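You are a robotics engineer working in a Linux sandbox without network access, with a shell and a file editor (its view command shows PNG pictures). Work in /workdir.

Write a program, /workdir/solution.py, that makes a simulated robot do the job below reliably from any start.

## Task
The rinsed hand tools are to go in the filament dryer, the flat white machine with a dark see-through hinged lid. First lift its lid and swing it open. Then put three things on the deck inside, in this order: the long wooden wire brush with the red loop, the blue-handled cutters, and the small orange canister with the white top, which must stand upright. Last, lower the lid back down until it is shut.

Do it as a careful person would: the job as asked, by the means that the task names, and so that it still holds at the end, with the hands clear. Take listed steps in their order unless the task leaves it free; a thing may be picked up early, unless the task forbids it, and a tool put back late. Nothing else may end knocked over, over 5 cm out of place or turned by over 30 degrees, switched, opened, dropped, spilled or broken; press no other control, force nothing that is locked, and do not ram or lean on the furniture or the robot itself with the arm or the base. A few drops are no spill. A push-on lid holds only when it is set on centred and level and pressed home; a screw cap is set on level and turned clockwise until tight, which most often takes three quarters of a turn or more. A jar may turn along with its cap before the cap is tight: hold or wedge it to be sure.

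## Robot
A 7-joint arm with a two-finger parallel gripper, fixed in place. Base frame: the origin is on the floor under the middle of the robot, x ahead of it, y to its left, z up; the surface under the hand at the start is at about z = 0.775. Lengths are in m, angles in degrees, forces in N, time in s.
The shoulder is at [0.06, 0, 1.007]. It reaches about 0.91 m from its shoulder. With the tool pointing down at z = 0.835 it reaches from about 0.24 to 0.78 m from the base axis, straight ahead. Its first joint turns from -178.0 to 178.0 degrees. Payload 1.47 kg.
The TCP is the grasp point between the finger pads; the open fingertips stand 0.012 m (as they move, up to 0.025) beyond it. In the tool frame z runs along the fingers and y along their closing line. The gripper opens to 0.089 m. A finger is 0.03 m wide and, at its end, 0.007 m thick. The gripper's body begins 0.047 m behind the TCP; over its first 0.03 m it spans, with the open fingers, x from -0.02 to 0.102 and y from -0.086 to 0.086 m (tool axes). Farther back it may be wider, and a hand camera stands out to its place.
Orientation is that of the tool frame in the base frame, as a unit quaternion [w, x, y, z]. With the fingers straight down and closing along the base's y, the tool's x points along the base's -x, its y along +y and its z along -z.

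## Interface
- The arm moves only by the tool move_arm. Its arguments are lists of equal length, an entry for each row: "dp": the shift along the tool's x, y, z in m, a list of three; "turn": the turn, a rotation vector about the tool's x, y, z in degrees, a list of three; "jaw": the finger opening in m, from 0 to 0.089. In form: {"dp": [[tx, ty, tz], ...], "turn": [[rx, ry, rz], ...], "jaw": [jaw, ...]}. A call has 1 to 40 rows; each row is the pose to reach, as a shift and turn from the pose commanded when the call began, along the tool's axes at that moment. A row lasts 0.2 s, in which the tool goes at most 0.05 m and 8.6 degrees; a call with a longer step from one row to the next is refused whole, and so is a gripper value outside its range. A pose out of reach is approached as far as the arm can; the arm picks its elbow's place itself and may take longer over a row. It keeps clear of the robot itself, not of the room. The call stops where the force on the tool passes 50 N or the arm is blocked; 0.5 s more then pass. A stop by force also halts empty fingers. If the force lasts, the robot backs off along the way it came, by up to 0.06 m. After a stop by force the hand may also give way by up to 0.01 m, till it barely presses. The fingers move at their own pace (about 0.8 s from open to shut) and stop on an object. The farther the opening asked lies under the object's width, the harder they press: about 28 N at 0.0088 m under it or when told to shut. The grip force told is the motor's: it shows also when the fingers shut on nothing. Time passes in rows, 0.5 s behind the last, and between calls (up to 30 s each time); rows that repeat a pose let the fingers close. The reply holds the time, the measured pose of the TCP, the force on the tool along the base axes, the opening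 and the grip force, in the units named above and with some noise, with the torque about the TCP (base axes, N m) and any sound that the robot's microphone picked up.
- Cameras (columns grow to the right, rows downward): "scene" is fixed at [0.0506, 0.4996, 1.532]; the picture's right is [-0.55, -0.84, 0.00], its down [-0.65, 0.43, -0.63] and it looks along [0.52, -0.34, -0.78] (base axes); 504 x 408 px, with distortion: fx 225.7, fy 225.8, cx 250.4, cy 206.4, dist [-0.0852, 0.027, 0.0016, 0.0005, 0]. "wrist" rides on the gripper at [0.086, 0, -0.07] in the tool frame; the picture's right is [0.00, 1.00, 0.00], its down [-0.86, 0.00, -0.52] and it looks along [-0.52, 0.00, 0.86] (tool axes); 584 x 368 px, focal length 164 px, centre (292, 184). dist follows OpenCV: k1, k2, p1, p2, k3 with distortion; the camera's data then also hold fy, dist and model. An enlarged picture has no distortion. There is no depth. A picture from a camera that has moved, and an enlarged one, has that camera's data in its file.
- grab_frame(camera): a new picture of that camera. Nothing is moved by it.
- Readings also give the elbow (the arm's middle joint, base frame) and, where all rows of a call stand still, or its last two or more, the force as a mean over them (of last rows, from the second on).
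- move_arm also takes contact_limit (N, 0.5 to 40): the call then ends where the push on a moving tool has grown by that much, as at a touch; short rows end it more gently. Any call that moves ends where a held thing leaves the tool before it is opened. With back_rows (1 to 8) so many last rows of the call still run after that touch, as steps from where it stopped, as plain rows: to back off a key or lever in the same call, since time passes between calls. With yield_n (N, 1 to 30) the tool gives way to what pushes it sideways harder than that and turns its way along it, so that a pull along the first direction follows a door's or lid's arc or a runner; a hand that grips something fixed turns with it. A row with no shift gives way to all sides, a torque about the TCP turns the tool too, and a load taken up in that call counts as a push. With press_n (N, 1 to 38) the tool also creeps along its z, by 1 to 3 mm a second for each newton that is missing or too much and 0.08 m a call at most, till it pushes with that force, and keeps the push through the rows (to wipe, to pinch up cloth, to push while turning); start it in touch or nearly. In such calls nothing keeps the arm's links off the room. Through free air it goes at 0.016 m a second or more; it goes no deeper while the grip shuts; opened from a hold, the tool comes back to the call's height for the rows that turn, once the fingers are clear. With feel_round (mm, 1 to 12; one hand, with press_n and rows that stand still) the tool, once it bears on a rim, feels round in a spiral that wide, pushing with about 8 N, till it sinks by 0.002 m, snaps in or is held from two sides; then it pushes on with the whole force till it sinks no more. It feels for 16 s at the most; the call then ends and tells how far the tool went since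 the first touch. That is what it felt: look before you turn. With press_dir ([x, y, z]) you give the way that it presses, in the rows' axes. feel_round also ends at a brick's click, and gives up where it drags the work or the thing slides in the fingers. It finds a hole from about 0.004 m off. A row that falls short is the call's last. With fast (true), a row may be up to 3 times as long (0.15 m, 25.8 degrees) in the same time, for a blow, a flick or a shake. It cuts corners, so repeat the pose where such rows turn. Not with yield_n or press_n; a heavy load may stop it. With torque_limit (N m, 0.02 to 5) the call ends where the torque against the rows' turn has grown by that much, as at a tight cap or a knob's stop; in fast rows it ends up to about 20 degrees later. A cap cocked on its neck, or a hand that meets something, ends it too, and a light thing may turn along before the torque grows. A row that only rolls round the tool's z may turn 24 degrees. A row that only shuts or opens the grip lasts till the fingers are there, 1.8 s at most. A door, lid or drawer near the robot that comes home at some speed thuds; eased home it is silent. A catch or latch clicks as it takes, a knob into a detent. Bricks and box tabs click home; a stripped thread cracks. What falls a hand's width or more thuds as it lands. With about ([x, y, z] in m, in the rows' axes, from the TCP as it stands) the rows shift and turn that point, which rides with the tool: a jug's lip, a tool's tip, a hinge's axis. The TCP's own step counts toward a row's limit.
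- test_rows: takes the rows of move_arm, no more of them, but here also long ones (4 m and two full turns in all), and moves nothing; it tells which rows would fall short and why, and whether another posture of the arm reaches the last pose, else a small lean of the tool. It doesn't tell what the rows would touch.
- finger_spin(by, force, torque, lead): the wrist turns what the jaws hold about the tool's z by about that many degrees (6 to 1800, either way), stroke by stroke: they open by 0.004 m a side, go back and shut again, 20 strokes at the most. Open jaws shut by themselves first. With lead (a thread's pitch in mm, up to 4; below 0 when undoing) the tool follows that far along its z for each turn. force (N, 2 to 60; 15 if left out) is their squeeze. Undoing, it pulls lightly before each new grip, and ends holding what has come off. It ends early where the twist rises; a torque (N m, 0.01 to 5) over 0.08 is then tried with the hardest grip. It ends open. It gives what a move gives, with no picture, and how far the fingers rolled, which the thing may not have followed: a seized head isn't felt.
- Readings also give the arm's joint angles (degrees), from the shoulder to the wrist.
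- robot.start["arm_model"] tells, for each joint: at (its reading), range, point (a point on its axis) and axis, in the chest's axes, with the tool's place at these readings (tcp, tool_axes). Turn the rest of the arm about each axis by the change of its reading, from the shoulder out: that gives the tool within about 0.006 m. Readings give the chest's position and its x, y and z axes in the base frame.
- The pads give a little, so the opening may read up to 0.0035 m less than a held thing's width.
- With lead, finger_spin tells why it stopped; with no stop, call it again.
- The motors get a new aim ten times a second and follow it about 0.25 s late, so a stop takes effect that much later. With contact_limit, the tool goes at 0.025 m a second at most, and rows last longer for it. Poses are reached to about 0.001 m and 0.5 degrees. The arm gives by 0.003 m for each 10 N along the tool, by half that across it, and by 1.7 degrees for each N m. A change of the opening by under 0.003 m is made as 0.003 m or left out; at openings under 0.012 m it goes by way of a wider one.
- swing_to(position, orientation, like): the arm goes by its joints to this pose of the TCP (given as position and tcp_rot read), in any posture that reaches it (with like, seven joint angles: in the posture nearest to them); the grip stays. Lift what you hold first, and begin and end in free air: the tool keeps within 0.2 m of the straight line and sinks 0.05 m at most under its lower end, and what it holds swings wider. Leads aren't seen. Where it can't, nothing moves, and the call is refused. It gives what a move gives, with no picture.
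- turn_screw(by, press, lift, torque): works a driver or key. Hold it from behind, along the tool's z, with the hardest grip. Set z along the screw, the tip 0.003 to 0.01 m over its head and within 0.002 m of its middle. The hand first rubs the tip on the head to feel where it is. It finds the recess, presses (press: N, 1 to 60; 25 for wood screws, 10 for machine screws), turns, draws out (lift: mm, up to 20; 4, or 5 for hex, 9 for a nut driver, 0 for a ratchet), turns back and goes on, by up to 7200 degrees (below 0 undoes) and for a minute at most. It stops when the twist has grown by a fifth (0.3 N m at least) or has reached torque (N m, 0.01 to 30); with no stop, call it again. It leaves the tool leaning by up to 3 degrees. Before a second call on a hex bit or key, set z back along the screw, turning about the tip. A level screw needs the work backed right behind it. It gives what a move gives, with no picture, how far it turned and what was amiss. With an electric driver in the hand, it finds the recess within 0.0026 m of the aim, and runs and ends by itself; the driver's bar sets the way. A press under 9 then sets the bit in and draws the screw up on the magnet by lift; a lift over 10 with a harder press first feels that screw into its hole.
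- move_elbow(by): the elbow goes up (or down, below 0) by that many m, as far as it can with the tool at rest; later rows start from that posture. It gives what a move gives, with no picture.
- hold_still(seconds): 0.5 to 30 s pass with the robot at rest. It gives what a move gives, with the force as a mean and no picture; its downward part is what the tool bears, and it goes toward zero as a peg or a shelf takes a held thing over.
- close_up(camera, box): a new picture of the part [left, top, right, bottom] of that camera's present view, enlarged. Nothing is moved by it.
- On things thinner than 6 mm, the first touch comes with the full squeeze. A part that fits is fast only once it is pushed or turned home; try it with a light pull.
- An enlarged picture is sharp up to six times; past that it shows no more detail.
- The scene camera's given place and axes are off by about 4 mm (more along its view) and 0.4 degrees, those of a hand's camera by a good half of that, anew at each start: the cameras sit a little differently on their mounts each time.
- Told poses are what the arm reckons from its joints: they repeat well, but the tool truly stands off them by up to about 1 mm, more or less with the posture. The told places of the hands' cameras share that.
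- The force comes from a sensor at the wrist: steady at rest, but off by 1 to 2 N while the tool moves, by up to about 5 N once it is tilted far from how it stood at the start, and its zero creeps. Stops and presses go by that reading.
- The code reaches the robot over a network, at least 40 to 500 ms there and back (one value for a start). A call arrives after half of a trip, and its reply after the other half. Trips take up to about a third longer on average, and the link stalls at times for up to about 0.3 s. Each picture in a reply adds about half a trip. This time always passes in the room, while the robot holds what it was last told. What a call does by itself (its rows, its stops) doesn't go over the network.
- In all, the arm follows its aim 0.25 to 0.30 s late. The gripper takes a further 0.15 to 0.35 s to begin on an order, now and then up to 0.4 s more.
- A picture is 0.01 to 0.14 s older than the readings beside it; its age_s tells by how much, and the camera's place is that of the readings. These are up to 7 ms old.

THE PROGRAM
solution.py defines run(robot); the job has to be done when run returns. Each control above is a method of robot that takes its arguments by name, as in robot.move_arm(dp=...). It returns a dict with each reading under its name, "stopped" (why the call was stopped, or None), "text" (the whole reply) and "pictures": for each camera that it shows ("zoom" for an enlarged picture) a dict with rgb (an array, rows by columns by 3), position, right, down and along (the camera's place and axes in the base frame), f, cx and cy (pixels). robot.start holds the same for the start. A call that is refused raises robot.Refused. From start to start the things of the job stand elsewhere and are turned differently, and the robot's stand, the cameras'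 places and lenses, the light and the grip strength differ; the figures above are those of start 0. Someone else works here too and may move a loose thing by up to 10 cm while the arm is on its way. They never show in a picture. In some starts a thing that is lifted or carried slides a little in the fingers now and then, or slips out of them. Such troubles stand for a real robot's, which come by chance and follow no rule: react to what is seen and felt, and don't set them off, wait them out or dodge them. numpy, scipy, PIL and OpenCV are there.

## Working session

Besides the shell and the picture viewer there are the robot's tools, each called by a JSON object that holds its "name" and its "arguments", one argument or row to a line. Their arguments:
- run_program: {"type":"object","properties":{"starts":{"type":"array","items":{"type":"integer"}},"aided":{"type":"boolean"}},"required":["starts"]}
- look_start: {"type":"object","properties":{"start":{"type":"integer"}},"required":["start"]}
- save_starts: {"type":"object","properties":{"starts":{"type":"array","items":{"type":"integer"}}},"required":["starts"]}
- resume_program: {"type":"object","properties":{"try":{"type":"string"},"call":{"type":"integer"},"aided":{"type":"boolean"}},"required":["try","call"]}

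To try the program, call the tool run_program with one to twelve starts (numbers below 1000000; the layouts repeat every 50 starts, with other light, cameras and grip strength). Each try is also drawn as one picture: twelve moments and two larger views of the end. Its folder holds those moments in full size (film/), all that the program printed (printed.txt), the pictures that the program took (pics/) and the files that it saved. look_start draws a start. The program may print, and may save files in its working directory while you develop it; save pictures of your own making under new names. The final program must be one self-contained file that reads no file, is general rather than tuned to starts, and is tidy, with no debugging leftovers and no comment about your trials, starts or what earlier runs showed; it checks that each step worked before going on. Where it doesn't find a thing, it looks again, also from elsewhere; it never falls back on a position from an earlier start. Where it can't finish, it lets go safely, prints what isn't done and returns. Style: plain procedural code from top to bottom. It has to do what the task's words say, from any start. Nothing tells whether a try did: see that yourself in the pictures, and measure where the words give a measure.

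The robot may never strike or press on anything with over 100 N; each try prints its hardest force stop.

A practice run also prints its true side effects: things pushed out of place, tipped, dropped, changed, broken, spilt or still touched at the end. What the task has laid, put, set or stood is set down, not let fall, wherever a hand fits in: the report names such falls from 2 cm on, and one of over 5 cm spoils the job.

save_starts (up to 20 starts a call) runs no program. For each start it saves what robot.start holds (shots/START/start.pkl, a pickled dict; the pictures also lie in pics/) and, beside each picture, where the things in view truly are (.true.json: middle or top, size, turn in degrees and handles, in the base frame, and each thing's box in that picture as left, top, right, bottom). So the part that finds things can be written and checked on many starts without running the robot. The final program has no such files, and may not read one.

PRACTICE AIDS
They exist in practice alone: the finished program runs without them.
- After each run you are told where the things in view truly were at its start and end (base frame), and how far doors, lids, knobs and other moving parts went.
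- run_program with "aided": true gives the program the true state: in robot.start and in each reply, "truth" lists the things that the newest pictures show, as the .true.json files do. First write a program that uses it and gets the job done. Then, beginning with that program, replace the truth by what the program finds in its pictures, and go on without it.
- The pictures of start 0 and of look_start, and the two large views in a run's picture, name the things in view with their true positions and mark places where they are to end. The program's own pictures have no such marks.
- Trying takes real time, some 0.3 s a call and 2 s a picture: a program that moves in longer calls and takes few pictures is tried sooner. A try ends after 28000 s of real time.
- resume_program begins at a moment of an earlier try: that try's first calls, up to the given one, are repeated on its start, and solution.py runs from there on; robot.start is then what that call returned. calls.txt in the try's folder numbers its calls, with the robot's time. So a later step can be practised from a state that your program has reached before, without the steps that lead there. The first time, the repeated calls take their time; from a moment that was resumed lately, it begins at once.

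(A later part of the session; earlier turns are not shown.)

```bash
cd /workdir && ls && wc -l src/*.py && cat mk_aided.sh mk_exp.sh && cat src/head.py src/a_kin.py
```

```text
c0.txt
c1.txt
c6.py
carry.py
dat.py
e1.py
ed.py
fake.py
fk.sh
flip.py
hs.py
lay.py
lg.sh
lib.py
mk_aided.sh
mk_exp.sh
mont.py
pics
plan.py
rb.py
refind.py
runs
sh.py
shm.py
shots
solution.py
src
src_018
start0
t1.py
t2.py
t3.py
t4.py
t5.py
t6.py
t7.py
t8.py
t9.py
tab.py
tt.py
tv.py
v
v1.py
vt.py
x1.py
x2.py
x3.py
x4.py
  101 src/a2_looks.py
  157 src/a_kin.py
  320 src/b_move.py
  220 src/c_find.py
   42 src/c_truth.py
  465 src/d_job.py
   49 src/dbg.py
   42 src/head.py
  113 src/v_match.py
 1509 total
cat src/head.py src/a_kin.py src/a2_looks.py src/b_move.py src/v_match.py src/c_find.py src/d_job.py src/dbg.py > solution.py
sh mk_aided.sh; cat $1 >> solution.py
"""Open the filament dryer, lay the brush, the cutters and the canister on its deck, shut it.

Lengths are in m and angles in degrees. A pose is a point p and a matrix R whose columns are axes.
"""
from itertools import product, takewhile
from types import SimpleNamespace

import cv2
import numpy as np
from scipy.spatial.transform import Rotation

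X, Y, UP = np.eye(3)
BENCH = 0.775                       # height of the bench top
JAW_OPEN = 0.089
STRETCHED = 27.0                    # elbow angle at which the arm is as good as straight
SWIVELS = (-80, -60, -40, -20, 0, 25)   # third-joint angles that are tried for each pose
CAMERA = np.array([0.086, 0, -0.07])    # wrist camera in the tool frame
POLE = (-0.1, 0.165)                # the scene camera's pole on the robot's stand

# The dryer's own frame lies on the hinge: x towards the handle, y along the hinge, z up.
HINGE_HEIGHT = 0.052
HANDLE = np.array([0.285, 0, 0.06])
DECK = np.array([0.13, 0, 0.003])  # middle of the deck's top
INSIDE = 0.117                      # half the room inside the lid's walls
LID_OPEN = 88.0
LID_SUNK = 76.0                     # as far as the open lid sinks back when the deck is loaded
LID_LEANING = 83.0                  # where the open jaws find the handle anywhere between the two

# Colours by hue, the hue's tolerance, least saturation and least brightness.
HUES = {"red": (0, 13, 0.45, 0.25), "orange": (30, 9, 0.76, 0.35), "wood": (34, 12, 0.22, 0.45),
        "brass": (43, 7, 0.6, 0.2), "yellow": (54, 9, 0.52, 0.25),
        "green": (140, 35, 0.38, 0.2), "blue": (220, 16, 0.42, 0.35)}
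WOOD = np.array([0.86, 0.715, 0.53])    # the bench top's colour in neutral light
FOUND = 0.6                         # least likeness at which a thing counts as seen
CLEAR = 0.7                         # likeness from which no better sighting is sought
UNKNOWN = 0.25                      # how well a hidden point counts as fitting any colour


class Unfinished(Exception):
    """A step that could not be done."""


# ---------------------------------------------------------------- geometry

def turn(axis, degrees):
    """Rotation matrix about an axis; an array of angles gives a stack of matrices."""
    return Rotation.from_rotvec(np.multiply.outer(np.radians(degrees), axis)).as_matrix()


def heading(yaw):
    return np.array([np.cos(np.radians(yaw)), np.sin(np.radians(yaw)), 0.0])


def yaw_of(R):
    return np.degrees(np.arctan2(R[1, 0], R[0, 0]))


def wrap(degrees):
    return (degrees + 180) % 360 - 180


def rotation_vector(R):
    return Rotation.from_matrix(R).as_rotvec()


def hand_axes(yaw, lean=0.0, roll=0.0):
    """Tool axes: pointing down with the camera towards yaw, then tipped towards the camera's
    side by lean (about the closing line), then rolled about the level line of yaw."""
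    return turn(UP, yaw) @ turn(X, roll) @ turn(Y, -lean) @ np.diag([1.0, -1.0, -1.0])


# ---------------------------------------------------------------- arm model

def load_arm(start):
    model, chest = start["arm_model"], np.array(start["chest position"])
    axes = np.array(model["axis"])
    axes /= np.linalg.norm(axes, axis=1, keepdims=True)
    cross = np.cross(np.eye(3), axes[:, None])
    low, high = np.array(model["range"]).T
    return SimpleNamespace(at=np.array(model["at"]), low=low, high=high, axes=axes, cross=cross,
                           points=np.array(model["point"]) + chest, tcp=np.array(model["tcp"]) + chest,
                           tool=Rotation.from_matrix(np.array(model["tool_axes"]).T).as_matrix())


def forward(arm, q):
    """TCP, tool axes, joint points and joint axes for each row of joint angles."""
    angle = np.radians(np.atleast_2d(q) - arm.at)[:, :, None, None]
    turns = np.eye(3) + np.sin(angle) * arm.cross + (1 - np.cos(angle)) * (arm.cross @ arm.cross)
    R, shift = np.tile(np.eye(3), (len(angle), 1, 1)), np.zeros((len(angle), 3))
    points, axes = [], []
    for j in range(7):
        points.append(R @ arm.points[j] + shift)
        axes.append(R @ arm.axes[j])
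        R = R @ turns[:, j]
        shift = points[-1] - R @ arm.points[j]
    return R @ arm.tcp + shift, R @ arm.tool, np.stack(points, 1), np.stack(axes, 1)


def inverse(arm, p, R, q, rounds, keep_swivel=False):
    """Joint angles for the poses by least joint motion from q (as the robot follows rows), and
    which of them are reached. With keep_swivel the third joint, which swings the elbow, stays."""
    q = np.array(q, float)
    for _ in range(rounds):
        tcp, tool, points, axes = forward(arm, q)
        error = np.hstack([p - tcp, 0.3 * rotation_vector(R @ tool.transpose(0, 2, 1))])
        J = np.concatenate([np.cross(axes, tcp[:, None] - points), 0.3 * axes], 2)
        if keep_swivel:
            J[:, 2] = 0
        step = (J @ np.linalg.solve(J.transpose(0, 2, 1) @ J + 5e-5 * np.eye(6), error[..., None]))[..., 0]
        q += np.degrees(step * np.minimum(1, 0.4 / (np.abs(step).max(1, keepdims=True) + 1e-9)))
        q[:, 3] = np.maximum(q[:, 3], STRETCHED)
    return q, np.linalg.norm(error, axis=1) < 5e-4


def postures(arm, p, R, swivel):
    """Joint angles for the poses with the third joint at swivel, and which of them are reached."""
    offset = p - arm.points[0]
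    bearing = np.degrees(np.arctan2(offset[:, 1], offset[:, 0]))
    hand_yaw = np.degrees(np.arctan2(R[:, 0, 1], -R[:, 1, 1]))
    q = np.zeros((len(p), 7))
    q[:] = 0, 35, 0, 80, 0, 70, 0
    q[:, 0], q[:, 2], q[:, 4], q[:, 6] = bearing - 0.7 * swivel, swivel, -0.5 * swivel, bearing - hand_yaw
    q, reached = inverse(arm, p, R, q, 14, keep_swivel=True)
    q[:, 6] = wrap(q[:, 6])
    return q, reached


def joint_room(arm, q):
    """Degrees left to the nearest joint stop or to the stretched elbow."""
    return np.minimum(np.minimum(q - arm.low, arm.high - q).min(1), 1.3 * (q[:, 3] - STRETCHED))


def arm_balls(arm, q):
    """Centres and radii of balls that cover the links, for each row of joint angles."""
    _, _, points, axes = forward(arm, q)
    shoulder, elbow, wrist = points[:, 1], points[:, 3], points[:, 4]
    forearm = wrist - 0.255 * axes[:, 4]
    balls = [(shoulder + a * axes[:, 2] + b * axes[:, 1], 0.056)
             for a, b in ((0, 0.08), (0.07, 0.07), (0.13, 0.03), (0.18, 0), (0.225, 0))]
    balls += [(elbow + b * axes[:, 3], 0.048) for b in (-0.09, -0.055, -0.015, 0.025)]
    balls += [(forearm + b * axes[:, 3], 0.048) for b in (-0.085, -0.045, 0)]
    balls += [((elbow + forearm) / 2 - 0.095 * axes[:, 3], 0.045)]
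    balls += [(wrist - a * axes[:, 4] + b * axes[:, 5], 0.047)
              for a, b in ((0.2, 0), (0.15, 0), (0.1, -0.02), (0.05, -0.04), (0, -0.045), (0, 0), (0, 0.03))]
    return np.stack([b[0] for b in balls], 1), np.array([b[1] for b in balls])


def hand_balls(jaw):
    """Balls (x, y, z, radius in the tool frame) that cover the hand down to the finger roots."""
    balls = [(0, 0, -0.25, 0.045), (0, 0, -0.21, 0.045), (0, 0, -0.17, 0.045),
             (0.09, 0, -0.078, 0.024), (0.06, 0, -0.115, 0.016), (-0.042, 0, -0.105, 0.024)]
    for side in (-1, 1):
        balls += [(0, side * 0.014, -0.13, 0.038), (0, side * 0.026, -0.1, 0.03), (0, side * 0.028, -0.072, 0.026),
                  (0, side * (0.028 + jaw / 2), -0.056, 0.016), (0, side * (0.009 + jaw / 2), -0.032, 0.012)]
    return np.array(balls)


def finger_tip(jaw):
    """How far the fingertips stand beyond the TCP at an opening."""
    return 0.0255 - 2.7 * (jaw - 0.019) ** 2


def finger_balls(jaw):
    return np.array([(x, side * (jaw / 2 + 0.004), finger_tip(jaw) - back, 0.005)
                     for side in (-1, 1) for x in (-0.011, 0, 0.011) for back in (0.005, 0.02)])


def distance(solid, points):
    """Signed distance of points from a box, or from an upright cylinder (two half sizes)."""
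    local = (points - solid.centre) @ solid.axes
    if len(solid.half) == 2:
        local = np.stack([np.hypot(local[..., 0], local[..., 1]), local[..., 2]], -1)
    outside = np.abs(local) - solid.half
    return np.linalg.norm(np.maximum(outside, 0), axis=-1) + np.minimum(outside.max(-1), 0)


def box(centre, axes, half):
    return SimpleNamespace(centre=np.array(centre), axes=axes, half=np.array(half))


def cylinder(x, y, bottom, radius, height):
    return box([x, y, bottom + height / 2], np.eye(3), [radius, height / 2])


def column(solid):
    """An upright solid with the air above it."""
    return box(solid.centre, solid.axes, np.r_[solid.half[:-1], 1])


def gap(solids, centres, radii):
    """Least gap between the solids and each row of balls."""
    least = np.full(len(centres), 1.0)
    for solid in solids:
        least = np.minimum(least, (distance(solid, centres) - radii).min(1))
    return least


def tool_gap(solids, p, R, balls):
    return gap(solids, p[:, None] + balls[:, :3] @ R.transpose(0, 2, 1), balls[:, 3])
```

```bash
cd /workdir && cat src/a2_looks.py src/b_move.py
```

```text
# ---------------------------------------------------------------- what the things look like

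def chain(points, radius, spacing):
    """Balls along a polyline."""
    points = np.array(points, float)
    along = np.r_[0, np.cumsum(np.linalg.norm(np.diff(points, axis=0), axis=1))]
    steps = np.linspace(0, along[-1], int(along[-1] / spacing) + 2)
    return np.column_stack([np.interp(steps, along, points[:, k]) for k in range(3)] + [0 * steps + radius])


def cutters_handle(side):
    return [(x, side * y, 0) for x, y in ((0.019, 0.013), (0, 0.023), (-0.02, 0.0325), (-0.04, 0.0405), (-0.057, 0.046))]


def line(points, z, spacing):
    return chain([(x, y, z) for x, y in points], 0, spacing)[:, :3]


def rings(radii, z, count, x=0.0, y=0.0):
    angles = np.arange(count) * 2 * np.pi / count
    return np.array([(x + r * np.cos(a), y + r * np.sin(a), z) for r in radii for a in angles])


def patch(xs, ys, z):
    return np.array(list(product(xs, ys, [z])), float)


def square(half, z):
    """Points along the four sides of a square, short of its corners."""
    return np.vstack(patch([half], np.linspace(-0.095, 0.095, 7), z) @ turn(UP, [0, 90, 180, 270]))


def dryer_patterns():
    """The dryer with its lid shut and with its lid open, about the middle of the deck's top."""
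    panel = [("green", 0.1, rings([0.003], -0.008, 5, 0.153, 0.098)), ("red", 0.1, patch((0.164, 0.168, 0.172), [-0.094], -0.008))]
    across, bar, grooves = np.linspace(-0.09, 0.09, 5), np.linspace(-0.04, 0.04, 7), np.linspace(0.059, 0.096, 4)
    shut = [("dark", 0.25, patch(across, across, 0.077)), ("dark", 0.25, square(0.12, 0.077)), ("dark", -0.25, square(0.126, 0.077)),
            ("dark", 0.15, patch((0.152, 0.158), bar, 0.057)), ("dark", -0.15, patch([0.164], bar, 0.057)),
            ("wood", 0.15, square(0.15, 0.077))]
    deck = [("pale", 0.3, square(0.119, 0)), ("pale", -0.2, square(0.127, 0)),
            ("dark", 0.3, rings(grooves, 0, 12)), ("pale", 0.2, rings(grooves + 0.006, 0, 12))]
    return panel + shut, panel + deck


def spool_pattern():
    return [("dark", 0.5, rings([0.008, 0.021], 0.066, 10)), ("dark", -0.3, rings([0.032], 0.066, 16)),
            ("wood", 0.5, rings([0.034, 0.083, 0.093], 0.066, 16))]


def bottle_pattern():
    body = [rings([radius], z, 10) for radius, z in ((0.033, 0.015), (0.034, 0.06), (0.033, 0.1), (0.013, 0.155))]
    return [("pale", 1, np.vstack(body)), ("pale", -0.6, rings([0.055], 0, 20))]


def brush_patterns():
    """The brush label up, label down (when the handle hides most of the loop), and on its bristles."""
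    outer = line([(-0.091, -0.011), (-0.086, -0.017), (-0.072, -0.019), (-0.056, -0.0156), (-0.047, -0.01)], 0.007, 0.005)
    inner = line([(-0.034, 0.002), (-0.048, 0), (-0.08, -0.0015), (-0.089, -0.004)], 0.008, 0.007)
    around = line([(-0.04, 0.012), (-0.098, 0.008), (-0.098, -0.024), (-0.06, -0.027), (-0.008, -0.004), (-0.008, 0.022), (-0.03, 0.024)], 0.007, 0.012)
    bristles = patch(np.linspace(0.054, 0.096, 5), (-0.013, -0.021), 0)
    up = [("red", 0.2, rings([0.004], 0.009, 6, -0.022, 0.011)), ("red", 0.35, np.vstack([outer, inner])), ("red", -0.6, around),
          ("yellow", 0.2, patch((-0.002, 0.012), (-0.002, 0.001, 0.004), 0.006)), ("brass", 0.1, bristles),
          ("yellow", -0.3, patch((-0.01, 0.005, 0.02), (-0.01, 0.012), 0.006)),
          ("wood", 0.15, line([(0.02, 0.001), (0.1, -0.002)], 0.006, 0.012))]
    handle = line([(-0.097, -0.001), (0.01, 0.001), (0.1, -0.002)], 0, 0.012)
    down = [("red", 0.15, rings([0.002], 0.009, 6, -0.022, 0.014)), ("red", 0.25, outer), ("red", -0.6, around),
            ("brass", 0.3, bristles), ("brass", -0.3, patch((0.035, 0.075, 0.112), (-0.034, 0.002), 0)),
            ("tan", 0.35, handle - 0.006 * UP), ("tan", -0.1, handle + 0.014 * Y)]
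    loop, back = np.vstack([outer, inner]) + 0.002 * UP, handle + 0.008 * Y
    on_bristles = [("red", 0.22, rings([0.002], 0.011, 6, -0.022, 0.011)), ("red", 0.28, loop), ("red", -0.6, loop + 0.009 * UP),
                   ("red", -0.6, back - 0.002 * UP), ("red", -0.4, patch((-0.008, 0), [0.011], 0.011)),
                   ("tan", 0.4, back), ("tan", -0.15, np.vstack([back + 0.012 * UP, back - 0.012 * UP])),
                   ("brass", -0.5, patch(np.linspace(0.054, 0.096, 5), [0], 0.02) * (1, 1, -1)),
                   ("brass", -0.5, patch(np.linspace(0.054, 0.096, 5), [0], 0.02)), ("yellow", -1, back[8:11])]
    return up, down, on_bristles


def cutters_pattern():
    handles = [chain(cutters_handle(side), 0, 0.009)[:, :3] + 0.003 * UP for side in (1, -1)]
    inside, beside = ([handle + offset * Y for handle in handles for offset in (-far, far)] for far in (0.003, 0.0095))
    return [("blue", 0.8, np.vstack(inside)), ("blue", -0.6, np.vstack(beside)),
            ("dark", 0.2, patch((0.025, 0.029, 0.042, 0.047), (-0.005, 0.005), 0.002))]


def canister_patterns():
    """The standing canister, told by its cap's outline or by the holes in it, the toppled and the upturned one."""
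    def arcs(*heights):
        return np.array([-0.0215 * heading(angle) + z * UP for z in heights for angle in range(-50, 51, 20)])

    cap, holes = rings([0.005, 0.0185], 0.026, 12), rings([0.0122], 0.026, 16)
    by_outline = [("white", 0.68, cap), ("white", -1.05, rings([0.027], 0.026, 24)), ("speck", 0.32, holes[::2]), ("speck", -0.7, cap)]
    by_holes = [("white", 0.35, cap), ("speck", 0.65, holes[::2]), ("speck", -0.5, holes[1::2]), ("speck", -0.7, cap)]
    body, bands = arcs(-0.013, -0.004, 0.005), arcs(-0.022, 0.013)
    toppled = [("band", 0.62, bands), ("band", -0.6, body), ("dark", -0.4, body), ("orange", 0.15, body), ("wood", 0.08, body),
               ("white", 0.25, arcs(0.0215)), ("white", -0.2, bands)]
    base = rings([0.005, 0.012, 0.0175], -0.026, 12)
    upturned = [("orange", 0.7, base), ("orange", -0.7, rings([0.027], -0.026, 24)), ("speck", -1, base),
                ("speck", 0.4, rings([0.0225], -0.026, 24)), ("band", 0.3, rings([0.0215], -0.021, 24))]
    return [by_outline, by_holes], [toppled], [upturned]


# ---------------------------------------------------------------- the things and the room

def resting(patterns, axes, height, grips, is_round=False, righting=None, onward=None):
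    """A way to lie: how it looks, the thing's axes at yaw 0, its origin's height, and its grips. A grip
    is a point (x, y, z), the direction of the part there, how far the pads turn the thing, and a cost.
    The wrong way up has a way to take it (grip, flip, lean) for righting it, or a way to lie that leads on."""
    return SimpleNamespace(patterns=patterns, axes=axes, height=height, grips=np.array(grips, float),
                           is_round=is_round, righting=righting, onward=onward)


def brush_shape():
    label_up, label_down, on_bristles = brush_patterns()
    middle, head = [(0.012, 0, 0, 0, 0, 0), (0.03, 0, 0, 0, 0, 0.4)], (0.078, -0.0085, 0, 0, 0, 2.5)
    return SimpleNamespace(
        name="brush", jaws=(0.046, 0.028), widths=(0.008, 0.038), rolls=range(-15, 16, 5), lean_cost=0.0002, rightings=6,
        balls=np.vstack([chain([(-0.097, 0, 0), (0.099, 0, 0)], 0.008, 0.014),
                         chain([(0.05, -0.017, 0), (0.095, -0.017, 0)], 0.008, 0.014),
                         chain([(-0.075, -0.011, 0.003), (-0.055, -0.009, 0.003)], 0.007, 0.03)]),
        rests=[resting([label_up], np.eye(3), 0.008, middle + [(-0.05, -0.002, 0, 0, -12, 4), head]),
               resting([label_down], turn(X, 168), 0.011, middle + [(-0.05, -0.002, 0, 0, 12, 4), head], righting=(3, 180, 60)),
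               resting([on_bristles], turn(X, 90), 0.022, middle + [head], onward=resting([], turn(X, 55), 0.022, []))])


def cutters_shape():
    grips = [(-0.012, side * 0.03, 0, skew - side * 25.5, skew, abs(skew) / 15) for side in (1, -1) for skew in (0, -24, 24)]
    return SimpleNamespace(
        name="cutters", jaws=(0.038, 0.024), widths=(0.005, 0.02), rolls=(-5, 0, 5), lean_cost=0.0006, rightings=np.inf,
        balls=np.vstack([chain(cutters_handle(1), 0.005, 0.01), chain(cutters_handle(-1), 0.005, 0.01),
                         chain([(0.03, 0, 0), (0.055, 0, 0)], 0.007, 0.01)]),
        rests=[resting([cutters_pattern()], np.eye(3), 0.005, grips)])


def canister_shape():
    standing, toppled, upturned = canister_patterns()
    all_round = [(0, 0, 0.003, yaw, 0, 0) for yaw in range(0, 180, 12)]
    on_side = resting(toppled, turn(Y, 90), 0.022, [(0, 0, 0, 0, 0, 0), (0, 0, 0, 90, 0, 1)], righting=(0, 180, 60))
    return SimpleNamespace(
        name="canister", jaws=(0.08, 0.06), widths=(0.036, 0.056), rolls=(0,), lean_cost=0.0003, rightings=np.inf,
        balls=np.array([(*0.012 * heading(yaw)[:2], z, 0.012) for yaw in range(0, 360, 60) for z in (-0.014, 0.014)]),
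        rests=[resting(standing, np.eye(3), 0.026, all_round, is_round=True), on_side,
               resting(upturned, turn(Y, 180), 0.026, all_round, is_round=True, onward=on_side)])


def lying(shape, rest, x, y, floor, yaw):
    """A thing as it lies on a level floor."""
    return SimpleNamespace(shape=shape, rest=rest, floor=floor, yaw=yaw, leans=False, jaw=shape.jaws[0],
                           p=np.array([x, y, floor + rest.height]), R=turn(UP, yaw) @ rest.axes)


def leaning(job, shape, rest, x, y, yaw):
    """A thing as it settles over a place, leaning on what stands there."""
    tilts = grid(range(-48, 49, 4), range(-48, 49, 4), [0]).T
    R = turn(UP, yaw) @ Rotation.from_rotvec(np.radians(tilts)).as_matrix() @ rest.axes
    points = shape.balls[:, :3] @ R.transpose(0, 2, 1) + (x, y, 0)
    bottoms, ground = points[..., 2] - shape.balls[:, 3], np.full(points.shape[:2], BENCH)
    for solid in dryer_solids(job.dryer) + job.spools + thing_solids(job, shape):
        if distance(column(solid), np.array([x, y, 0])) < 0.11:
            ground = np.maximum(ground, (distance(column(solid), points) < 0) * (solid.centre[2] + solid.half[-1]))
    height = (ground - bottoms).max(1)
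    best = np.argmin(height + 1e-4 * np.linalg.norm(tilts, axis=1))
    thing = lying(shape, rest, x, y, height[best] + bottoms[best].min(), yaw)
    thing.p[2], thing.R = height[best], R[best]
    thing.leans = height[best] > 0.012 + rest.height + (deck_middle(job)[2] if over_dryer(job, thing.p) else BENCH)
    return thing


def placed(balls, p, R):
    return np.column_stack([p + balls[:, :3] @ R.T, balls[:, 3]])


def ball_solids(balls):
    return [cylinder(x, y, z - r, r, 2 * r) for x, y, z, r in balls]


def lid_axes(dryer, angle):
    return dryer.R @ turn(Y, -np.asarray(angle, float))


def dryer_solids(dryer):
    return [box(dryer.p + dryer.R @ (0.13, 0, -0.027), dryer.R, (0.128, 0.125, 0.025)),
            box(dryer.p + dryer.R @ (0.286, 0, -0.02), dryer.R, (0.024, 0.125, 0.032))]


def lid_solids(dryer, angle):
    lid = lid_axes(dryer, angle)
    return [box(dryer.p + lid @ (0.13, 0, 0.04), lid, (0.125, 0.124, 0.041)),
            box(dryer.p + lid @ (0.272, 0, 0.06), lid, (0.019, 0.049, 0.006))]


def thing_solids(job, but=None):
    return [solid for thing in job.seen.values() if thing.shape is not but
            for solid in ball_solids(placed(thing.shape.balls, thing.p, thing.R))]


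def room(job, lid=None):
    """Everything to keep off, apart from the bench top and the three things. With lid, the lid
    stands at that angle and its handle is left out. The open lid may have sunk back a little."""
    solids = job.stand + job.spools + job.bottles
    if job.dryer is None:
        return solids
    solids = solids + dryer_solids(job.dryer)
    if lid is not None:
        return solids + lid_solids(job.dryer, lid)[:1]
    angles = {job.lid, min(job.lid, max(LID_SUNK, job.lid - job.sunk))}
    return solids + [solid for angle in angles for solid in lid_solids(job.dryer, angle)]


# ---------------------------------------------------------------- moving

def measured(job):
    w, x, y, z = job.reply["tcp_rot"]
    return np.array(job.reply["position"]), Rotation.from_quat([x, y, z, w]).as_matrix()


def note(job, reply, aim=None):
    """Take in a reply and keep track of the commanded pose. Tells whether the move ran to its end."""
    job.reply, job.q = reply, np.array(reply["joint angles"])
    whole = not reply["stopped"] and not any(key.startswith("out of reach") for key in reply)
    job.p, job.R = aim if whole and aim else measured(job)
    return whole


def glide(job, poses, step=0.03, **options):
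    """Move the tool through the poses on straight lines."""
    rows, (p0, R0) = [], (job.p, job.R)
    for p, R in poses:
        twist = rotation_vector(R0.T @ R)
        count = int(max(np.linalg.norm(p - p0) / step, np.degrees(np.linalg.norm(twist)) / 6)) + 1
        rows += [(p0 + (p - p0) * t, R0 @ Rotation.from_rotvec(twist * t).as_matrix())
                 for t in np.arange(1, count + 1) / count]
        p0, R0 = p, R
    for first in range(0, len(rows), 40):
        part = rows[first:first + 40]
        reply = job.robot.move_arm(dp=[(job.R.T @ (p - job.p)).tolist() for p, _ in part],
                                   turn=[np.degrees(rotation_vector(job.R.T @ R)).tolist() for _, R in part],
                                   jaw=[job.jaw] * len(part), **options)
        if not note(job, reply, part[-1]):
            return False
    return True


def set_jaw(job, opening):
    """Open or shut the fingers and give the width at which they stand."""
    job.jaw = float(opening)
    glide(job, [(job.p, job.R)])
    return job.reply["gripper_width"]


def bench_solid():
    return box((0, 0, BENCH - 1), np.eye(3), (5, 5, 1))


def rate_routes(job, q, goal):
    """Cost of coming near things on each route (rows of joint angles), and by how much it comes too
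    near at worst. It also costs when the load hangs over the dryer's controls or the spools."""
    flat = np.vstack([job.q, goal, q.reshape(-1, 7)])
    p, R, _, _ = forward(job.arm, flat)
    solids = room(job) + thing_boxes(job) + [bench_solid()]
    balls = np.vstack([hand_balls(job.jaw), finger_balls(job.jaw)[::2], job.load])
    beneath = dryer_solids(job.dryer)[1:] + job.spools if len(job.load) else []
    gaps = np.column_stack([gap(solids, *arm_balls(job.arm, flat)), tool_gap(solids, p, R, balls),
                            tool_gap([column(solid) for solid in beneath], p, R, job.load)])
    wanted = np.minimum((0.035, 0.025, 0.015), gaps[:2].min(0) - 0.002)
    lack = np.maximum(wanted - gaps[2:], 0).reshape(len(q), -1, 3)
    worst = lack[..., :2].max((1, 2))
    return 2000 * lack.sum((1, 2)) + 20000 * worst, worst


def joint_length(corners):
    return np.linalg.norm(np.diff(corners, axis=1) * (1, 1, 0.7, 1, 0.5, 0.7, 0.2), axis=2).sum(1)


def route(job, goal):
    """Joint waypoints to the goal posture that keep the arm, the hand and its load clear, or None."""
    t = np.linspace(0, 1, 9)[1:, None]
    middle = np.array([job.q + (goal - job.q) / 3, goal - (goal - job.q) / 3])
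    spread, random = np.full((2, 7), 14.0), np.random.default_rng(0)
    tries = middle[None]
    for generation in range(9):
        tries = np.clip(tries, job.arm.low + 4, job.arm.high - 4)
        tries[..., 3] = np.maximum(tries[..., 3], STRETCHED + 4)
        corners = np.concatenate([np.tile(job.q, (len(tries), 1, 1)), tries, np.tile(goal, (len(tries), 1, 1))], 1)
        cost, lack = rate_routes(job, corners[:, :-1, None] + np.diff(corners, axis=1)[:, :, None] * t, goal)
        order = np.argsort(cost + joint_length(corners))
        best, worst_lack = tries[order[0]], lack[order[0]]
        if worst_lack < 0.001 and (generation == 0 or generation >= 4):
            break
        if generation:
            middle, spread = tries[order[:12]].mean(0), tries[order[:12]].std(0) + 2
        tries = np.vstack([best[None], middle + spread * random.standard_normal((120, 2, 7))])
    if worst_lack > 0.012:
        return None
    return [*best, goal] if generation else [goal]


def level_route(job, goal):
    """Joint waypoints that carry the load level and low to the goal posture, or None. The line is
    bowed and raised no more than need be, and the hand and the elbow turn early, evenly or late."""
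    (p0, p1), (R0, R1), _, _ = forward(job.arm, [job.q, goal])
    axis = np.cross(R0 @ R1[2], UP)
    tilt = np.degrees(np.arccos(np.clip(R0[2] @ R1[2], -1, 1)))
    axis /= np.linalg.norm(axis) + 1e-12
    spin = yaw_of(R1 @ R0.T @ turn(axis, -tilt))
    aside = np.cross(UP, p1 - p0) / (np.linalg.norm((p1 - p0)[:2]) + 1e-9)
    spins, bow, rise, hand_pace, elbow_pace = grid((spin, spin - np.copysign(360, spin)), np.arange(-6, 7) * 0.03,
                                                   (0, 0.025, 0.06, 0.12), (0.6, 1, 2), (0.5, 1, 2, 4))
    q, fit = [np.tile(job.q, (len(spins), 1))], np.ones(len(spins), bool)
    for t in np.linspace(0, 1, 17)[1:]:
        p = p0 + (p1 - p0) * t + np.sin(np.pi * t) * (bow[:, None] * aside + rise[:, None] * UP)
        R = turn(UP, spins * t ** hand_pace) @ turn(axis, tilt * t ** hand_pace) @ R0
        guess = q[-1].copy()
        guess[:, 2] = job.q[2] + (goal - job.q)[2] * t ** elbow_pace
        posture, reached = inverse(job.arm, p, R, guess, 5, keep_swivel=True)
        fit &= reached & (joint_room(job.arm, posture) > 2)
        q.append(posture)
    fit &= np.abs(q[-1] - goal).max(1) < 5
    if not fit.any():
        return None
    q = np.stack(q, 1)[fit]
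    cost, lack = rate_routes(job, q, goal)
    best = np.argmin(cost + joint_length(q) + (500 * np.abs(bow) + 1000 * rise)[fit])
    debug('level', spins[fit][best].round(), bow[fit][best], rise[fit][best], hand_pace[fit][best], elbow_pace[fit][best], round(lack[best], 3), cost[best].round())
    return list(q[best, 2::2]) if lack[best] < 0.012 else None


def thing_boxes(job, but=None):
    boxes = []
    for thing in job.seen.values():
        if thing.shape is not but:
            balls = thing.shape.balls
            low, high = (balls[:, :3] - balls[:, 3:]).min(0), (balls[:, :3] + balls[:, 3:]).max(0)
            boxes.append(box(thing.p + thing.R @ (low + high) / 2, thing.R, (high - low) / 2))
    return boxes


def travel(job, goal):
    """Swing through free air to a posture, in legs short enough to follow the checked route."""
    corners = (level_route(job, goal) if len(job.load) else None) or route(job, goal)
    if corners is None:
        return False
    for corner in corners:
        start = job.q
        legs = int(np.abs(corner - start)[:6].max() / 30) + 1
        for t in np.arange(1, legs + 1) / legs:
            q = start + (corner - start) * t
            p, R, _, _ = forward(job.arm, q)
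            x, y, z, w = Rotation.from_matrix(R[0]).as_quat().tolist()
            try:
                reply = job.robot.swing_to(position=p[0].tolist(), orientation=[w, x, y, z], like=q.tolist())
            except job.robot.Refused as e:
                debug('refused', e)
                return False
            if len(job.load): debug('   via', p[0], np.round(q), reply['clock'])
            if not note(job, reply, (p[0], R[0])):
                return False
    debug_swing(job, q)
    return True


# ---------------------------------------------------------------- choosing among ways to move

def shortfall(value, least, plenty):
    """Cost that grows from 0 at plenty to 1 at least, and is endless below that."""
    return np.where(value < least, np.inf, (np.maximum(plenty - value, 0) / (plenty - least)) ** 2)


def rate(job, stages, swivel):
    """Cost of each way through the stages, and the posture in which it begins. A stage holds the
    poses of all ways, and the solids that the links and the hand must miss there."""
    cost, ways = np.full(len(swivel), np.inf), np.arange(len(swivel))
    first, reached = postures(job.arm, stages[0].p, stages[0].R, swivel)
    q, worst = first, np.zeros((len(swivel), 3))
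    for stage in stages:
        p, R = stage.p[ways], stage.R[ways]
        if stage is not stages[0]:
            q, reached = inverse(job.arm, p, R, q, 6)
        solids = stage.solids + [bench_solid()]
        worst = np.maximum(worst, np.column_stack([
            shortfall(np.where(reached, joint_room(job.arm, q), 0), 4, 25),
            2 * shortfall(gap(solids, *arm_balls(job.arm, q)), 0.012, 0.055),
            2 * shortfall(tool_gap(solids, p, R, hand_balls(stage.jaw)), 0.003, 0.025)]))
        fit = np.isfinite(worst).all(1)
        ways, q, worst = ways[fit], q[fit], worst[fit]
        if not len(ways):
            return cost, first
    cost[ways] = worst.sum(1) + 0.003 * np.abs(swivel[ways])
    return cost, first


def stage(p, R, solids, jaw=JAW_OPEN):
    return SimpleNamespace(p=p + np.zeros((len(R), 3)), R=R, solids=solids, jaw=jaw)


def grid(*choices):
    """All combinations of the choices, as one array for each."""
    return np.array(list(product(*choices)), float).T


def effort(change):
    """Cost of each change of the joint angles."""
    return np.abs(change) @ (1, 1, 1, 1, 1, 1, 0.5) / 1000


def travel_to_best(job, cost, first):
    """Go to where the cheapest way that has a route begins, and give that way's index."""
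    for way in np.argsort(cost)[:4]:
        if np.isfinite(cost[way]) and travel(job, first[way]):
            return way
    return None


def go_and_view(job, target, distance, yaws=range(0, 360, 30)):
    """Bring the wrist camera to look down on a point from that far, as squarely as it can."""
    yaw, slant, dip, swivel = grid(yaws, (-30, -15, 0, 15), (5, 20), SWIVELS)
    R = hand_axes(yaw, dip - slant + 10)
    eye = target + distance * (turn(UP, yaw) @ turn(Y, slant) @ UP)
    cost, first = rate(job, [stage(eye - R @ CAMERA, R, room(job) + thing_boxes(job))], swivel)
    return travel_to_best(job, cost + effort(first - job.q) + 0.02 * np.abs(slant) + 0.01 * dip, first) is not None
```

```bash
cd /workdir && cat src/v_match.py src/c_find.py
```

```text
# ---------------------------------------------------------------- finding patterns in pictures

def ramp(value, low, high):
    return np.clip((value - low) / (high - low), 0, 1)


def colour_maps(rgb):
    """How well each pixel fits each colour (0 to 1), once the light is evened out by the bench's wood."""
    rgb = rgb.astype(np.float32) / 255
    hue, vivid, light = cv2.split(cv2.cvtColor(rgb, cv2.COLOR_RGB2HSV))
    wood = (np.abs(hue - 34) < 18) & (vivid > 0.18) & (vivid < 0.65) & (light > 0.35) & (light < 0.99)
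    if wood.mean() > 0.02:
        rgb *= WOOD / np.median(rgb[wood & (light >= np.median(light[wood]))], axis=0)
    hue, vivid, light = cv2.split(cv2.cvtColor(rgb, cv2.COLOR_RGB2HSV))
    maps = {name: ramp(np.abs(wrap(hue - middle)), 1.6 * width, width) * ramp(vivid, least - 0.12, least)
            * ramp(light, darkest - 0.12, darkest) for name, (middle, width, least, darkest) in HUES.items()}
    maps["wood"] *= 1 - maps["orange"]
    maps["tan"] = maps["wood"] * ramp(hue * vivid, 14.3, 12.3)
    maps["white"] = ramp(vivid, 0.2, 0.1) * ramp(light, 0.58, 0.74)
    maps["pale"] = ramp(vivid, 0.26, 0.16) * ramp(light, 0.35, 0.5)
    maps["dark"] = ramp(light, 0.55, 0.32)
    smooth = cv2.GaussianBlur(light, (3, 3), 0.6)
    maps["speck"] = ramp(cv2.morphologyEx(smooth, cv2.MORPH_BLACKHAT, np.ones((7, 7))), 0.025, 0.08)
    maps["band"] = np.maximum(maps["speck"], maps["dark"]) * ramp(np.abs(hue - 112), 74, 64) * ramp(vivid, 0.12, 0.22)
    return maps


def pixels(view, points):
    """Columns and rows at which points show."""
    right, down, depth = np.moveaxis((points - view.eye) @ view.axes, -1, 0).astype(np.float32)
    scale = view.f / np.maximum(depth, 0.001)
    return view.cx + right * scale, view.cy + down * scale


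def take_in(job, picture):
    """A wrist picture as colour maps, in which the hand itself counts as unknown."""
    axes = np.array([picture["right"], picture["down"], picture["along"]]).T
    view = SimpleNamespace(eye=picture["position"] + axes @ job.camera_offset, axes=axes, f=picture["f"],
                           cx=picture["cx"] - 0.5, cy=picture["cy"] - 0.5, maps=colour_maps(picture["rgb"]))
    (p, R), jaw = measured(job), job.reply["gripper_width"]
    parts = [[(x, y, z) for x, z in ((0.026, -0.047), (-0.05, -0.04), (0.06, -0.072)) for y in (-0.09, 0.09)]]
    parts += [[(x, side * (jaw / 2 + out), z) for x in (-0.016, 0.016)
               for out, z in ((0, finger_tip(jaw)), (0.009, finger_tip(jaw)), (-0.002, -0.05), (0.045, -0.05))]
              for side in (-1, 1)]
    for part in parts:
        outline = cv2.convexHull(np.column_stack(pixels(view, p + np.array(part) @ R.T)).astype(np.int32))
        for image in view.maps.values():
            cv2.fillConvexPoly(image, outline, UNKNOWN)
    return view


def look(job):
    return take_in(job, debug_shot(job, 'look')["pictures"]["wrist"])


def sample(view, colour, points):
    return cv2.remap(view.maps[colour], *pixels(view, points), cv2.INTER_LINEAR, borderValue=UNKNOWN)


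def likeness(view, pattern, p, R):
    """How well a pattern fits at each pose, 1 at best. A pattern lists colours, each with a weight
    (below 0 where the colour must not show) and its points in the thing's frame."""
    return sum(weight * sample(view, colour, p[:, None] + points @ R.transpose(0, 2, 1)).mean(1)
               for colour, weight, points in pattern)


def scan(view, pattern, axes, middle, reach, cell, yaws):
    """Try the pattern at each yaw all over a level square. Gives the places tried, and for each
    the best likeness and its yaw."""
    margin = int(max(np.linalg.norm(points, axis=1).max() for _, _, points in pattern) / cell) + 2
    size = 2 * int(reach / cell) + 1
    steps = (np.arange(size + 2 * margin) - size // 2 - margin) * cell
    plane = middle + np.stack([*np.meshgrid(steps, steps, indexing="ij"), np.zeros(2 * steps.shape)], -1)
    layers, scores = {}, np.zeros((len(yaws), size, size), np.float32)
    for score, R in zip(scores, turn(UP, yaws) @ axes):
        for group, (colour, weight, points) in enumerate(pattern):
            for i, j, k in np.rint(points @ R.T / (cell, cell, 2 * cell)).astype(int) + (margin, margin, 0):
                if (group, k) not in layers:
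                    layer = cv2.GaussianBlur(sample(view, colour, plane + 2 * cell * k * UP), (3, 3), 0.7)
                    layers[group, k] = layer * (weight / len(points))
                score += layers[group, k][i:i + size, j:j + size]
    return plane[margin:-margin, margin:-margin], scores.max(0), np.asarray(yaws)[scores.argmax(0)]


def refine(view, pattern, p, R, spread):
    """Draw a pose onto the pattern's best fit nearby. The spread says how far to try shifts along
    and turns about x, y and z."""
    random, spread = np.random.default_rng(0), np.array(spread, float)
    middle, width = np.zeros(6), np.ones(6)
    for _ in range(8):
        tries = middle + width * random.standard_normal((200, 6))
        moves = tries * spread
        score = likeness(view, pattern, p + moves[:, :3], Rotation.from_rotvec(np.radians(moves[:, 3:])).as_matrix() @ R)
        best = tries[np.argsort(-score)[:20]]
        middle, width = best.mean(0), 1.2 * best.std(0) + 0.03
    p, R = p + (middle * spread)[:3], Rotation.from_rotvec(np.radians(middle * spread)[3:]).as_matrix() @ R
    return SimpleNamespace(p=p, R=R, score=likeness(view, pattern, p[None], R[None])[0])


def matches(view, pattern, middle, reach, cell, yaws, axes=np.eye(3), count=4, allowed=None):
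    """The best few distinct fits of a pattern at the height of middle and within reach of it."""
    places, score, yaw = scan(view, pattern, axes, middle, reach, cell, yaws)
    if allowed is not None:
        score[~allowed(places)] = -1
    found = []
    while len(found) < count and score.max() > 0:
        best = np.unravel_index(score.argmax(), score.shape)
        spread = (cell, cell, 0, 0, 0, 3)
        found.append(refine(view, pattern, places[best], turn(UP, yaw[best]) @ axes, spread))
        score[np.linalg.norm(places - places[best], axis=-1) < 8 * cell] = -1
    return sorted(found, key=lambda match: -match.score)


# ---------------------------------------------------------------- looking for the dryer and the things

def deck_middle(job):
    return job.dryer.p + job.dryer.R @ DECK


def from_base(places):
    return np.hypot(places[..., 0], places[..., 1])


def set_dryer(job, middle, axes):
    job.dryer = SimpleNamespace(p=middle - axes @ DECK, R=axes)
    debug_dryer(job)


def view_shut_dryer(job, middle, yaws=range(0, 360, 30)):
    """Look straight down on the lid and measure the dryer. Gives the view, if it shows it shut."""
    if not go_and_view(job, middle + 0.08 * UP, 0.3, yaws):
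        return None
    view = look(job)
    found = matches(view, dryer_patterns()[0], middle, 0.11, 0.004, range(0, 360, 4), count=2)
    debug('shut dryer', [match.score for match in found])
    if not found or found[0].score < 0.66:
        return None
    set_dryer(job, found[0].p, found[0].R)
    return view


def align_camera(job, view):
    """The camera sits a little off its told place, so the dryer seems to shift when it is seen
    again with the hand turned round. Correct both the camera's place and the dryer's."""
    before, axes = deck_middle(job), job.dryer.R
    other = view_shut_dryer(job, before, yaw_of(job.R) + np.arange(120, 241, 30))
    if other is not None:
        job.camera_offset = np.linalg.pinv((other.axes - view.axes)[:2]) @ (before - deck_middle(job))[:2]
        shift = other.axes @ job.camera_offset * (1, 1, 0)
        set_dryer(job, deck_middle(job) + shift, turn(UP, yaw_of(axes @ job.dryer.R.T) / 2) @ job.dryer.R)
        find_obstacles(job, other, before, 0.6)
        debug('camera', job.camera_offset)


def find_dryer(job, view):
    """Make out the dryer from afar, looking round if need be. Gives a view of it from above."""
    level = (BENCH + HINGE_HEIGHT + DECK[2]) * UP
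    for bearing in (0, 50, -50, 100, -100, None):
        guesses = matches(view, dryer_patterns()[0], 0.3 * X + level, 0.7, 0.01, range(0, 360, 10), count=3,
                          allowed=lambda places: np.abs(from_base(places) - 0.6) < 0.3)
        debug('guesses', [(match.p, match.score) for match in guesses])
        for guess in guesses:
            above = view_shut_dryer(job, guess.p) if guess.score > 0.33 else None
            if above is not None:
                return above
        if bearing is not None and go_and_view(job, 0.5 * heading(bearing) + level, 0.45):
            view = look(job)
    raise Unfinished("the dryer could not be found")


def find_obstacles(job, view, middle, reach):
    """Note the spools and bottles that stand round a point. Of two sightings the clearer one counts."""
    for known, pattern, least, radius, height in ((job.spools, spool_pattern(), 0.8, 0.1, 0.068),
                                                  (job.bottles, bottle_pattern(), 0.72, 0.04, 0.162)):
        for match in matches(view, pattern, np.r_[middle[:2], BENCH], reach, 0.006, [0], count=10,
                             allowed=lambda places: ~over_dryer(job, places, 0.03) & (from_base(places) > 0.25)):
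            solid = cylinder(*match.p, radius, height)
            solid.clarity = match.score - 0.3 * np.linalg.norm(match.p - view.eye)
            same = [other for other in known if np.linalg.norm(other.centre - solid.centre) < 1.7 * radius]
            if match.score > least and all(other.clarity < solid.clarity for other in same):
                known[:] = [other for other in known if all(other is not old for old in same)] + [solid]
                debug('obstacle', radius, job.dryer.R.T @ (match.p - job.dryer.p), round(float(match.score), 2))


def over_dryer(job, places, margin=0.0):
    low = places * (1, 1, 0) + (BENCH + 0.025) * UP
    return np.minimum(*[distance(solid, low) for solid in dryer_solids(job.dryer)]) < margin


def fit_leaning(job, view, flat, pattern):
    """The thing that seems to lie flat, taken instead as leaning on what stands there."""
    p, yaw = flat.p, flat.yaw
    for _ in range(4):
        thing = leaning(job, flat.shape, flat.rest, *p[:2], yaw)
        p = view.eye + (p - view.eye) * (thing.p - view.eye)[2] / (p - view.eye)[2]
        match = refine(view, pattern, p, thing.R, (0.004, 0.004, 0, 0, 0, 3))
        p, yaw = match.p, yaw + yaw_of(match.R @ thing.R.T)
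    thing.p, thing.R, thing.yaw, thing.score = p, match.R, yaw, (match.score - 0.02) * thing.leans
    return thing


def find(job, view, shape, middle, reach, least=FOUND):
    """The thing as it lies on the bench or on the deck within reach of a point, or None.
    One that has slipped from the hand may lie any way up, or lean on something."""
    def in_obstacle(points):
        return gap(job.spools + job.bottles, points.reshape(-1, 1, 3), 0).reshape(points.shape[:-1]) < 0

    def free(places):
        return over_dryer(job, places) if floor > BENCH else ~over_dryer(job, places) & ~in_obstacle(places)

    found, slipped = [], shape.name in job.slipped
    for rest, floor in product(shape.rests if slipped else shape.rests[:2], (BENCH, deck_middle(job)[2])):
        level, yaws = np.r_[middle[:2], floor + rest.height], range(0, 45, 9) if rest.is_round else range(0, 360, 6)
        for pattern in rest.patterns:
            for rank, match in enumerate(matches(view, pattern, level, reach, 0.003, yaws, rest.axes, allowed=free)):
                thing = lying(shape, rest, *match.p[:2], floor, 0 if rest.is_round else yaw_of(match.R @ rest.axes.T))
                thing.score = match.score
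                if in_obstacle(placed(shape.balls, thing.p, thing.R)[:, :3]).mean() < 0.45:
                    found.append(thing)
                if slipped and not rest.is_round and rank < 2 and match.score > 0.35:
                    found.append(fit_leaning(job, view, thing, pattern))
    best = max((thing for thing in found if thing.score > least), key=lambda thing: thing.score, default=None)
    debug_found(job, shape, best)
    return best


def same_place(thing, other):
    turned = 0 if thing.rest.is_round else abs(wrap(thing.yaw - other.yaw))
    return thing.rest is other.rest and np.linalg.norm((thing.p - other.p)[:2]) < 0.015 and turned < 8


def remember(job, thing):
    job.seen[thing.shape.name] = thing
    job.last_seen[thing.shape.name] = thing.p


def sight(job, view, thing):
    """Find a thing again near where it lay, or else forget where it lay."""
    now = find(job, view, thing.shape, thing.p, 0.13, least=0.45)
    if now is not None and (now.score > FOUND or same_place(now, thing)):
        remember(job, now)
        return now
    del job.seen[thing.shape.name]
    return None


def take_stock(job, view, middle, reach):
    """Note the things that show round a point. Of two sightings far apart the clearer one counts."""
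    for shape in job.shapes:
        known, thing = job.seen.get(shape.name), find(job, view, shape, middle, reach)
        if thing and (not known or thing.score > known.score or np.linalg.norm(thing.p - known.p) < 0.13):
            remember(job, thing)


def overview(job, place):
    """Look down on a part of the bench and note what stands and lies there."""
    if go_and_view(job, np.r_[place[:2], BENCH], 0.38):
        view = look(job)
        find_obstacles(job, view, place, 0.4)
        take_stock(job, view, place, 0.32)


def search(job, shape):
    """Look for a thing from above: first where it was last, then all round the dryer."""
    places = [deck_middle(job) + job.dryer.R @ (u, v, 0) for u, v in
              ((0.1, 0.32), (0.1, -0.32), (0.3, 0.1), (-0.05, 0.2), (0.25, 0.45), (0.05, 0), (0.1, 0.6))]
    if shape.name in job.last_seen:
        last = job.last_seen[shape.name]
        places = [last] + sorted(places, key=lambda place: np.linalg.norm(place - last))
    for place in places:
        overview(job, place)
        if shape.name in job.seen and job.seen[shape.name].score > CLEAR:
            break
    if shape.name not in job.seen:
        raise Unfinished(f"the {shape.name} could not be found")
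    return job.seen[shape.name]


def survey(job):
    """Find the dryer, the three things and what stands near them."""
    first = take_in(job, job.robot.start["pictures"]["wrist"])
    above = find_dryer(job, first)
    for view in (first, above):
        find_obstacles(job, view, deck_middle(job), 0.6)
    align_camera(job, above)
    for shape in job.shapes:
        if shape.name not in job.seen or job.seen[shape.name].score < CLEAR:
            search(job, shape)
    overview(job, job.seen[job.shapes[0].name].p)
    job.bench_points = np.array([thing.p for thing in job.seen.values()] + [deck_middle(job)])


def look_at_deck(job):
    """Look into the dryer and note what lies there. Tells whether the deck shows."""
    if not go_and_view(job, deck_middle(job) + job.dryer.R @ (0.02, 0, 0), 0.27):
        return False
    view = look(job)
    deck = refine(view, dryer_patterns()[1], deck_middle(job), job.dryer.R, (0.003, 0.003, 0, 0, 0, 1))
    debug('deck', deck.score)
    if deck.score < 0.5:
        return False
    set_dryer(job, deck.p, job.dryer.R)
    job.seen = {name: thing for name, thing in job.seen.items() if not on_deck(thing)}
    take_stock(job, view, deck.p, 0.24)
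    return True


def look_at_lid(job):
    """Let go of, the lid either falls shut or leans open. See which."""
    job.lid, job.sunk = LID_LEANING, LID_LEANING - LID_SUNK
    if view_shut_dryer(job, deck_middle(job)) is not None:
        job.lid = 0.0


def glance_at_deck(job):
    """See, past the held thing, whether what lies on the deck has been moved."""
    view = look(job)
    for thing in list(job.seen.values()):
        now = find(job, view, thing.shape, thing.p, 0.13, 0.8) if on_deck(thing) else None
        if now is not None:
            remember(job, now)


def all_inside(job):
    """Whether the lid shows shut and none of the things lies outside."""
    view = view_shut_dryer(job, deck_middle(job))
    if view is None:
        return False
    job.seen = {}
    take_stock(job, view, deck_middle(job), 0.3)
    return all(on_deck(thing) for thing in job.seen.values())
```

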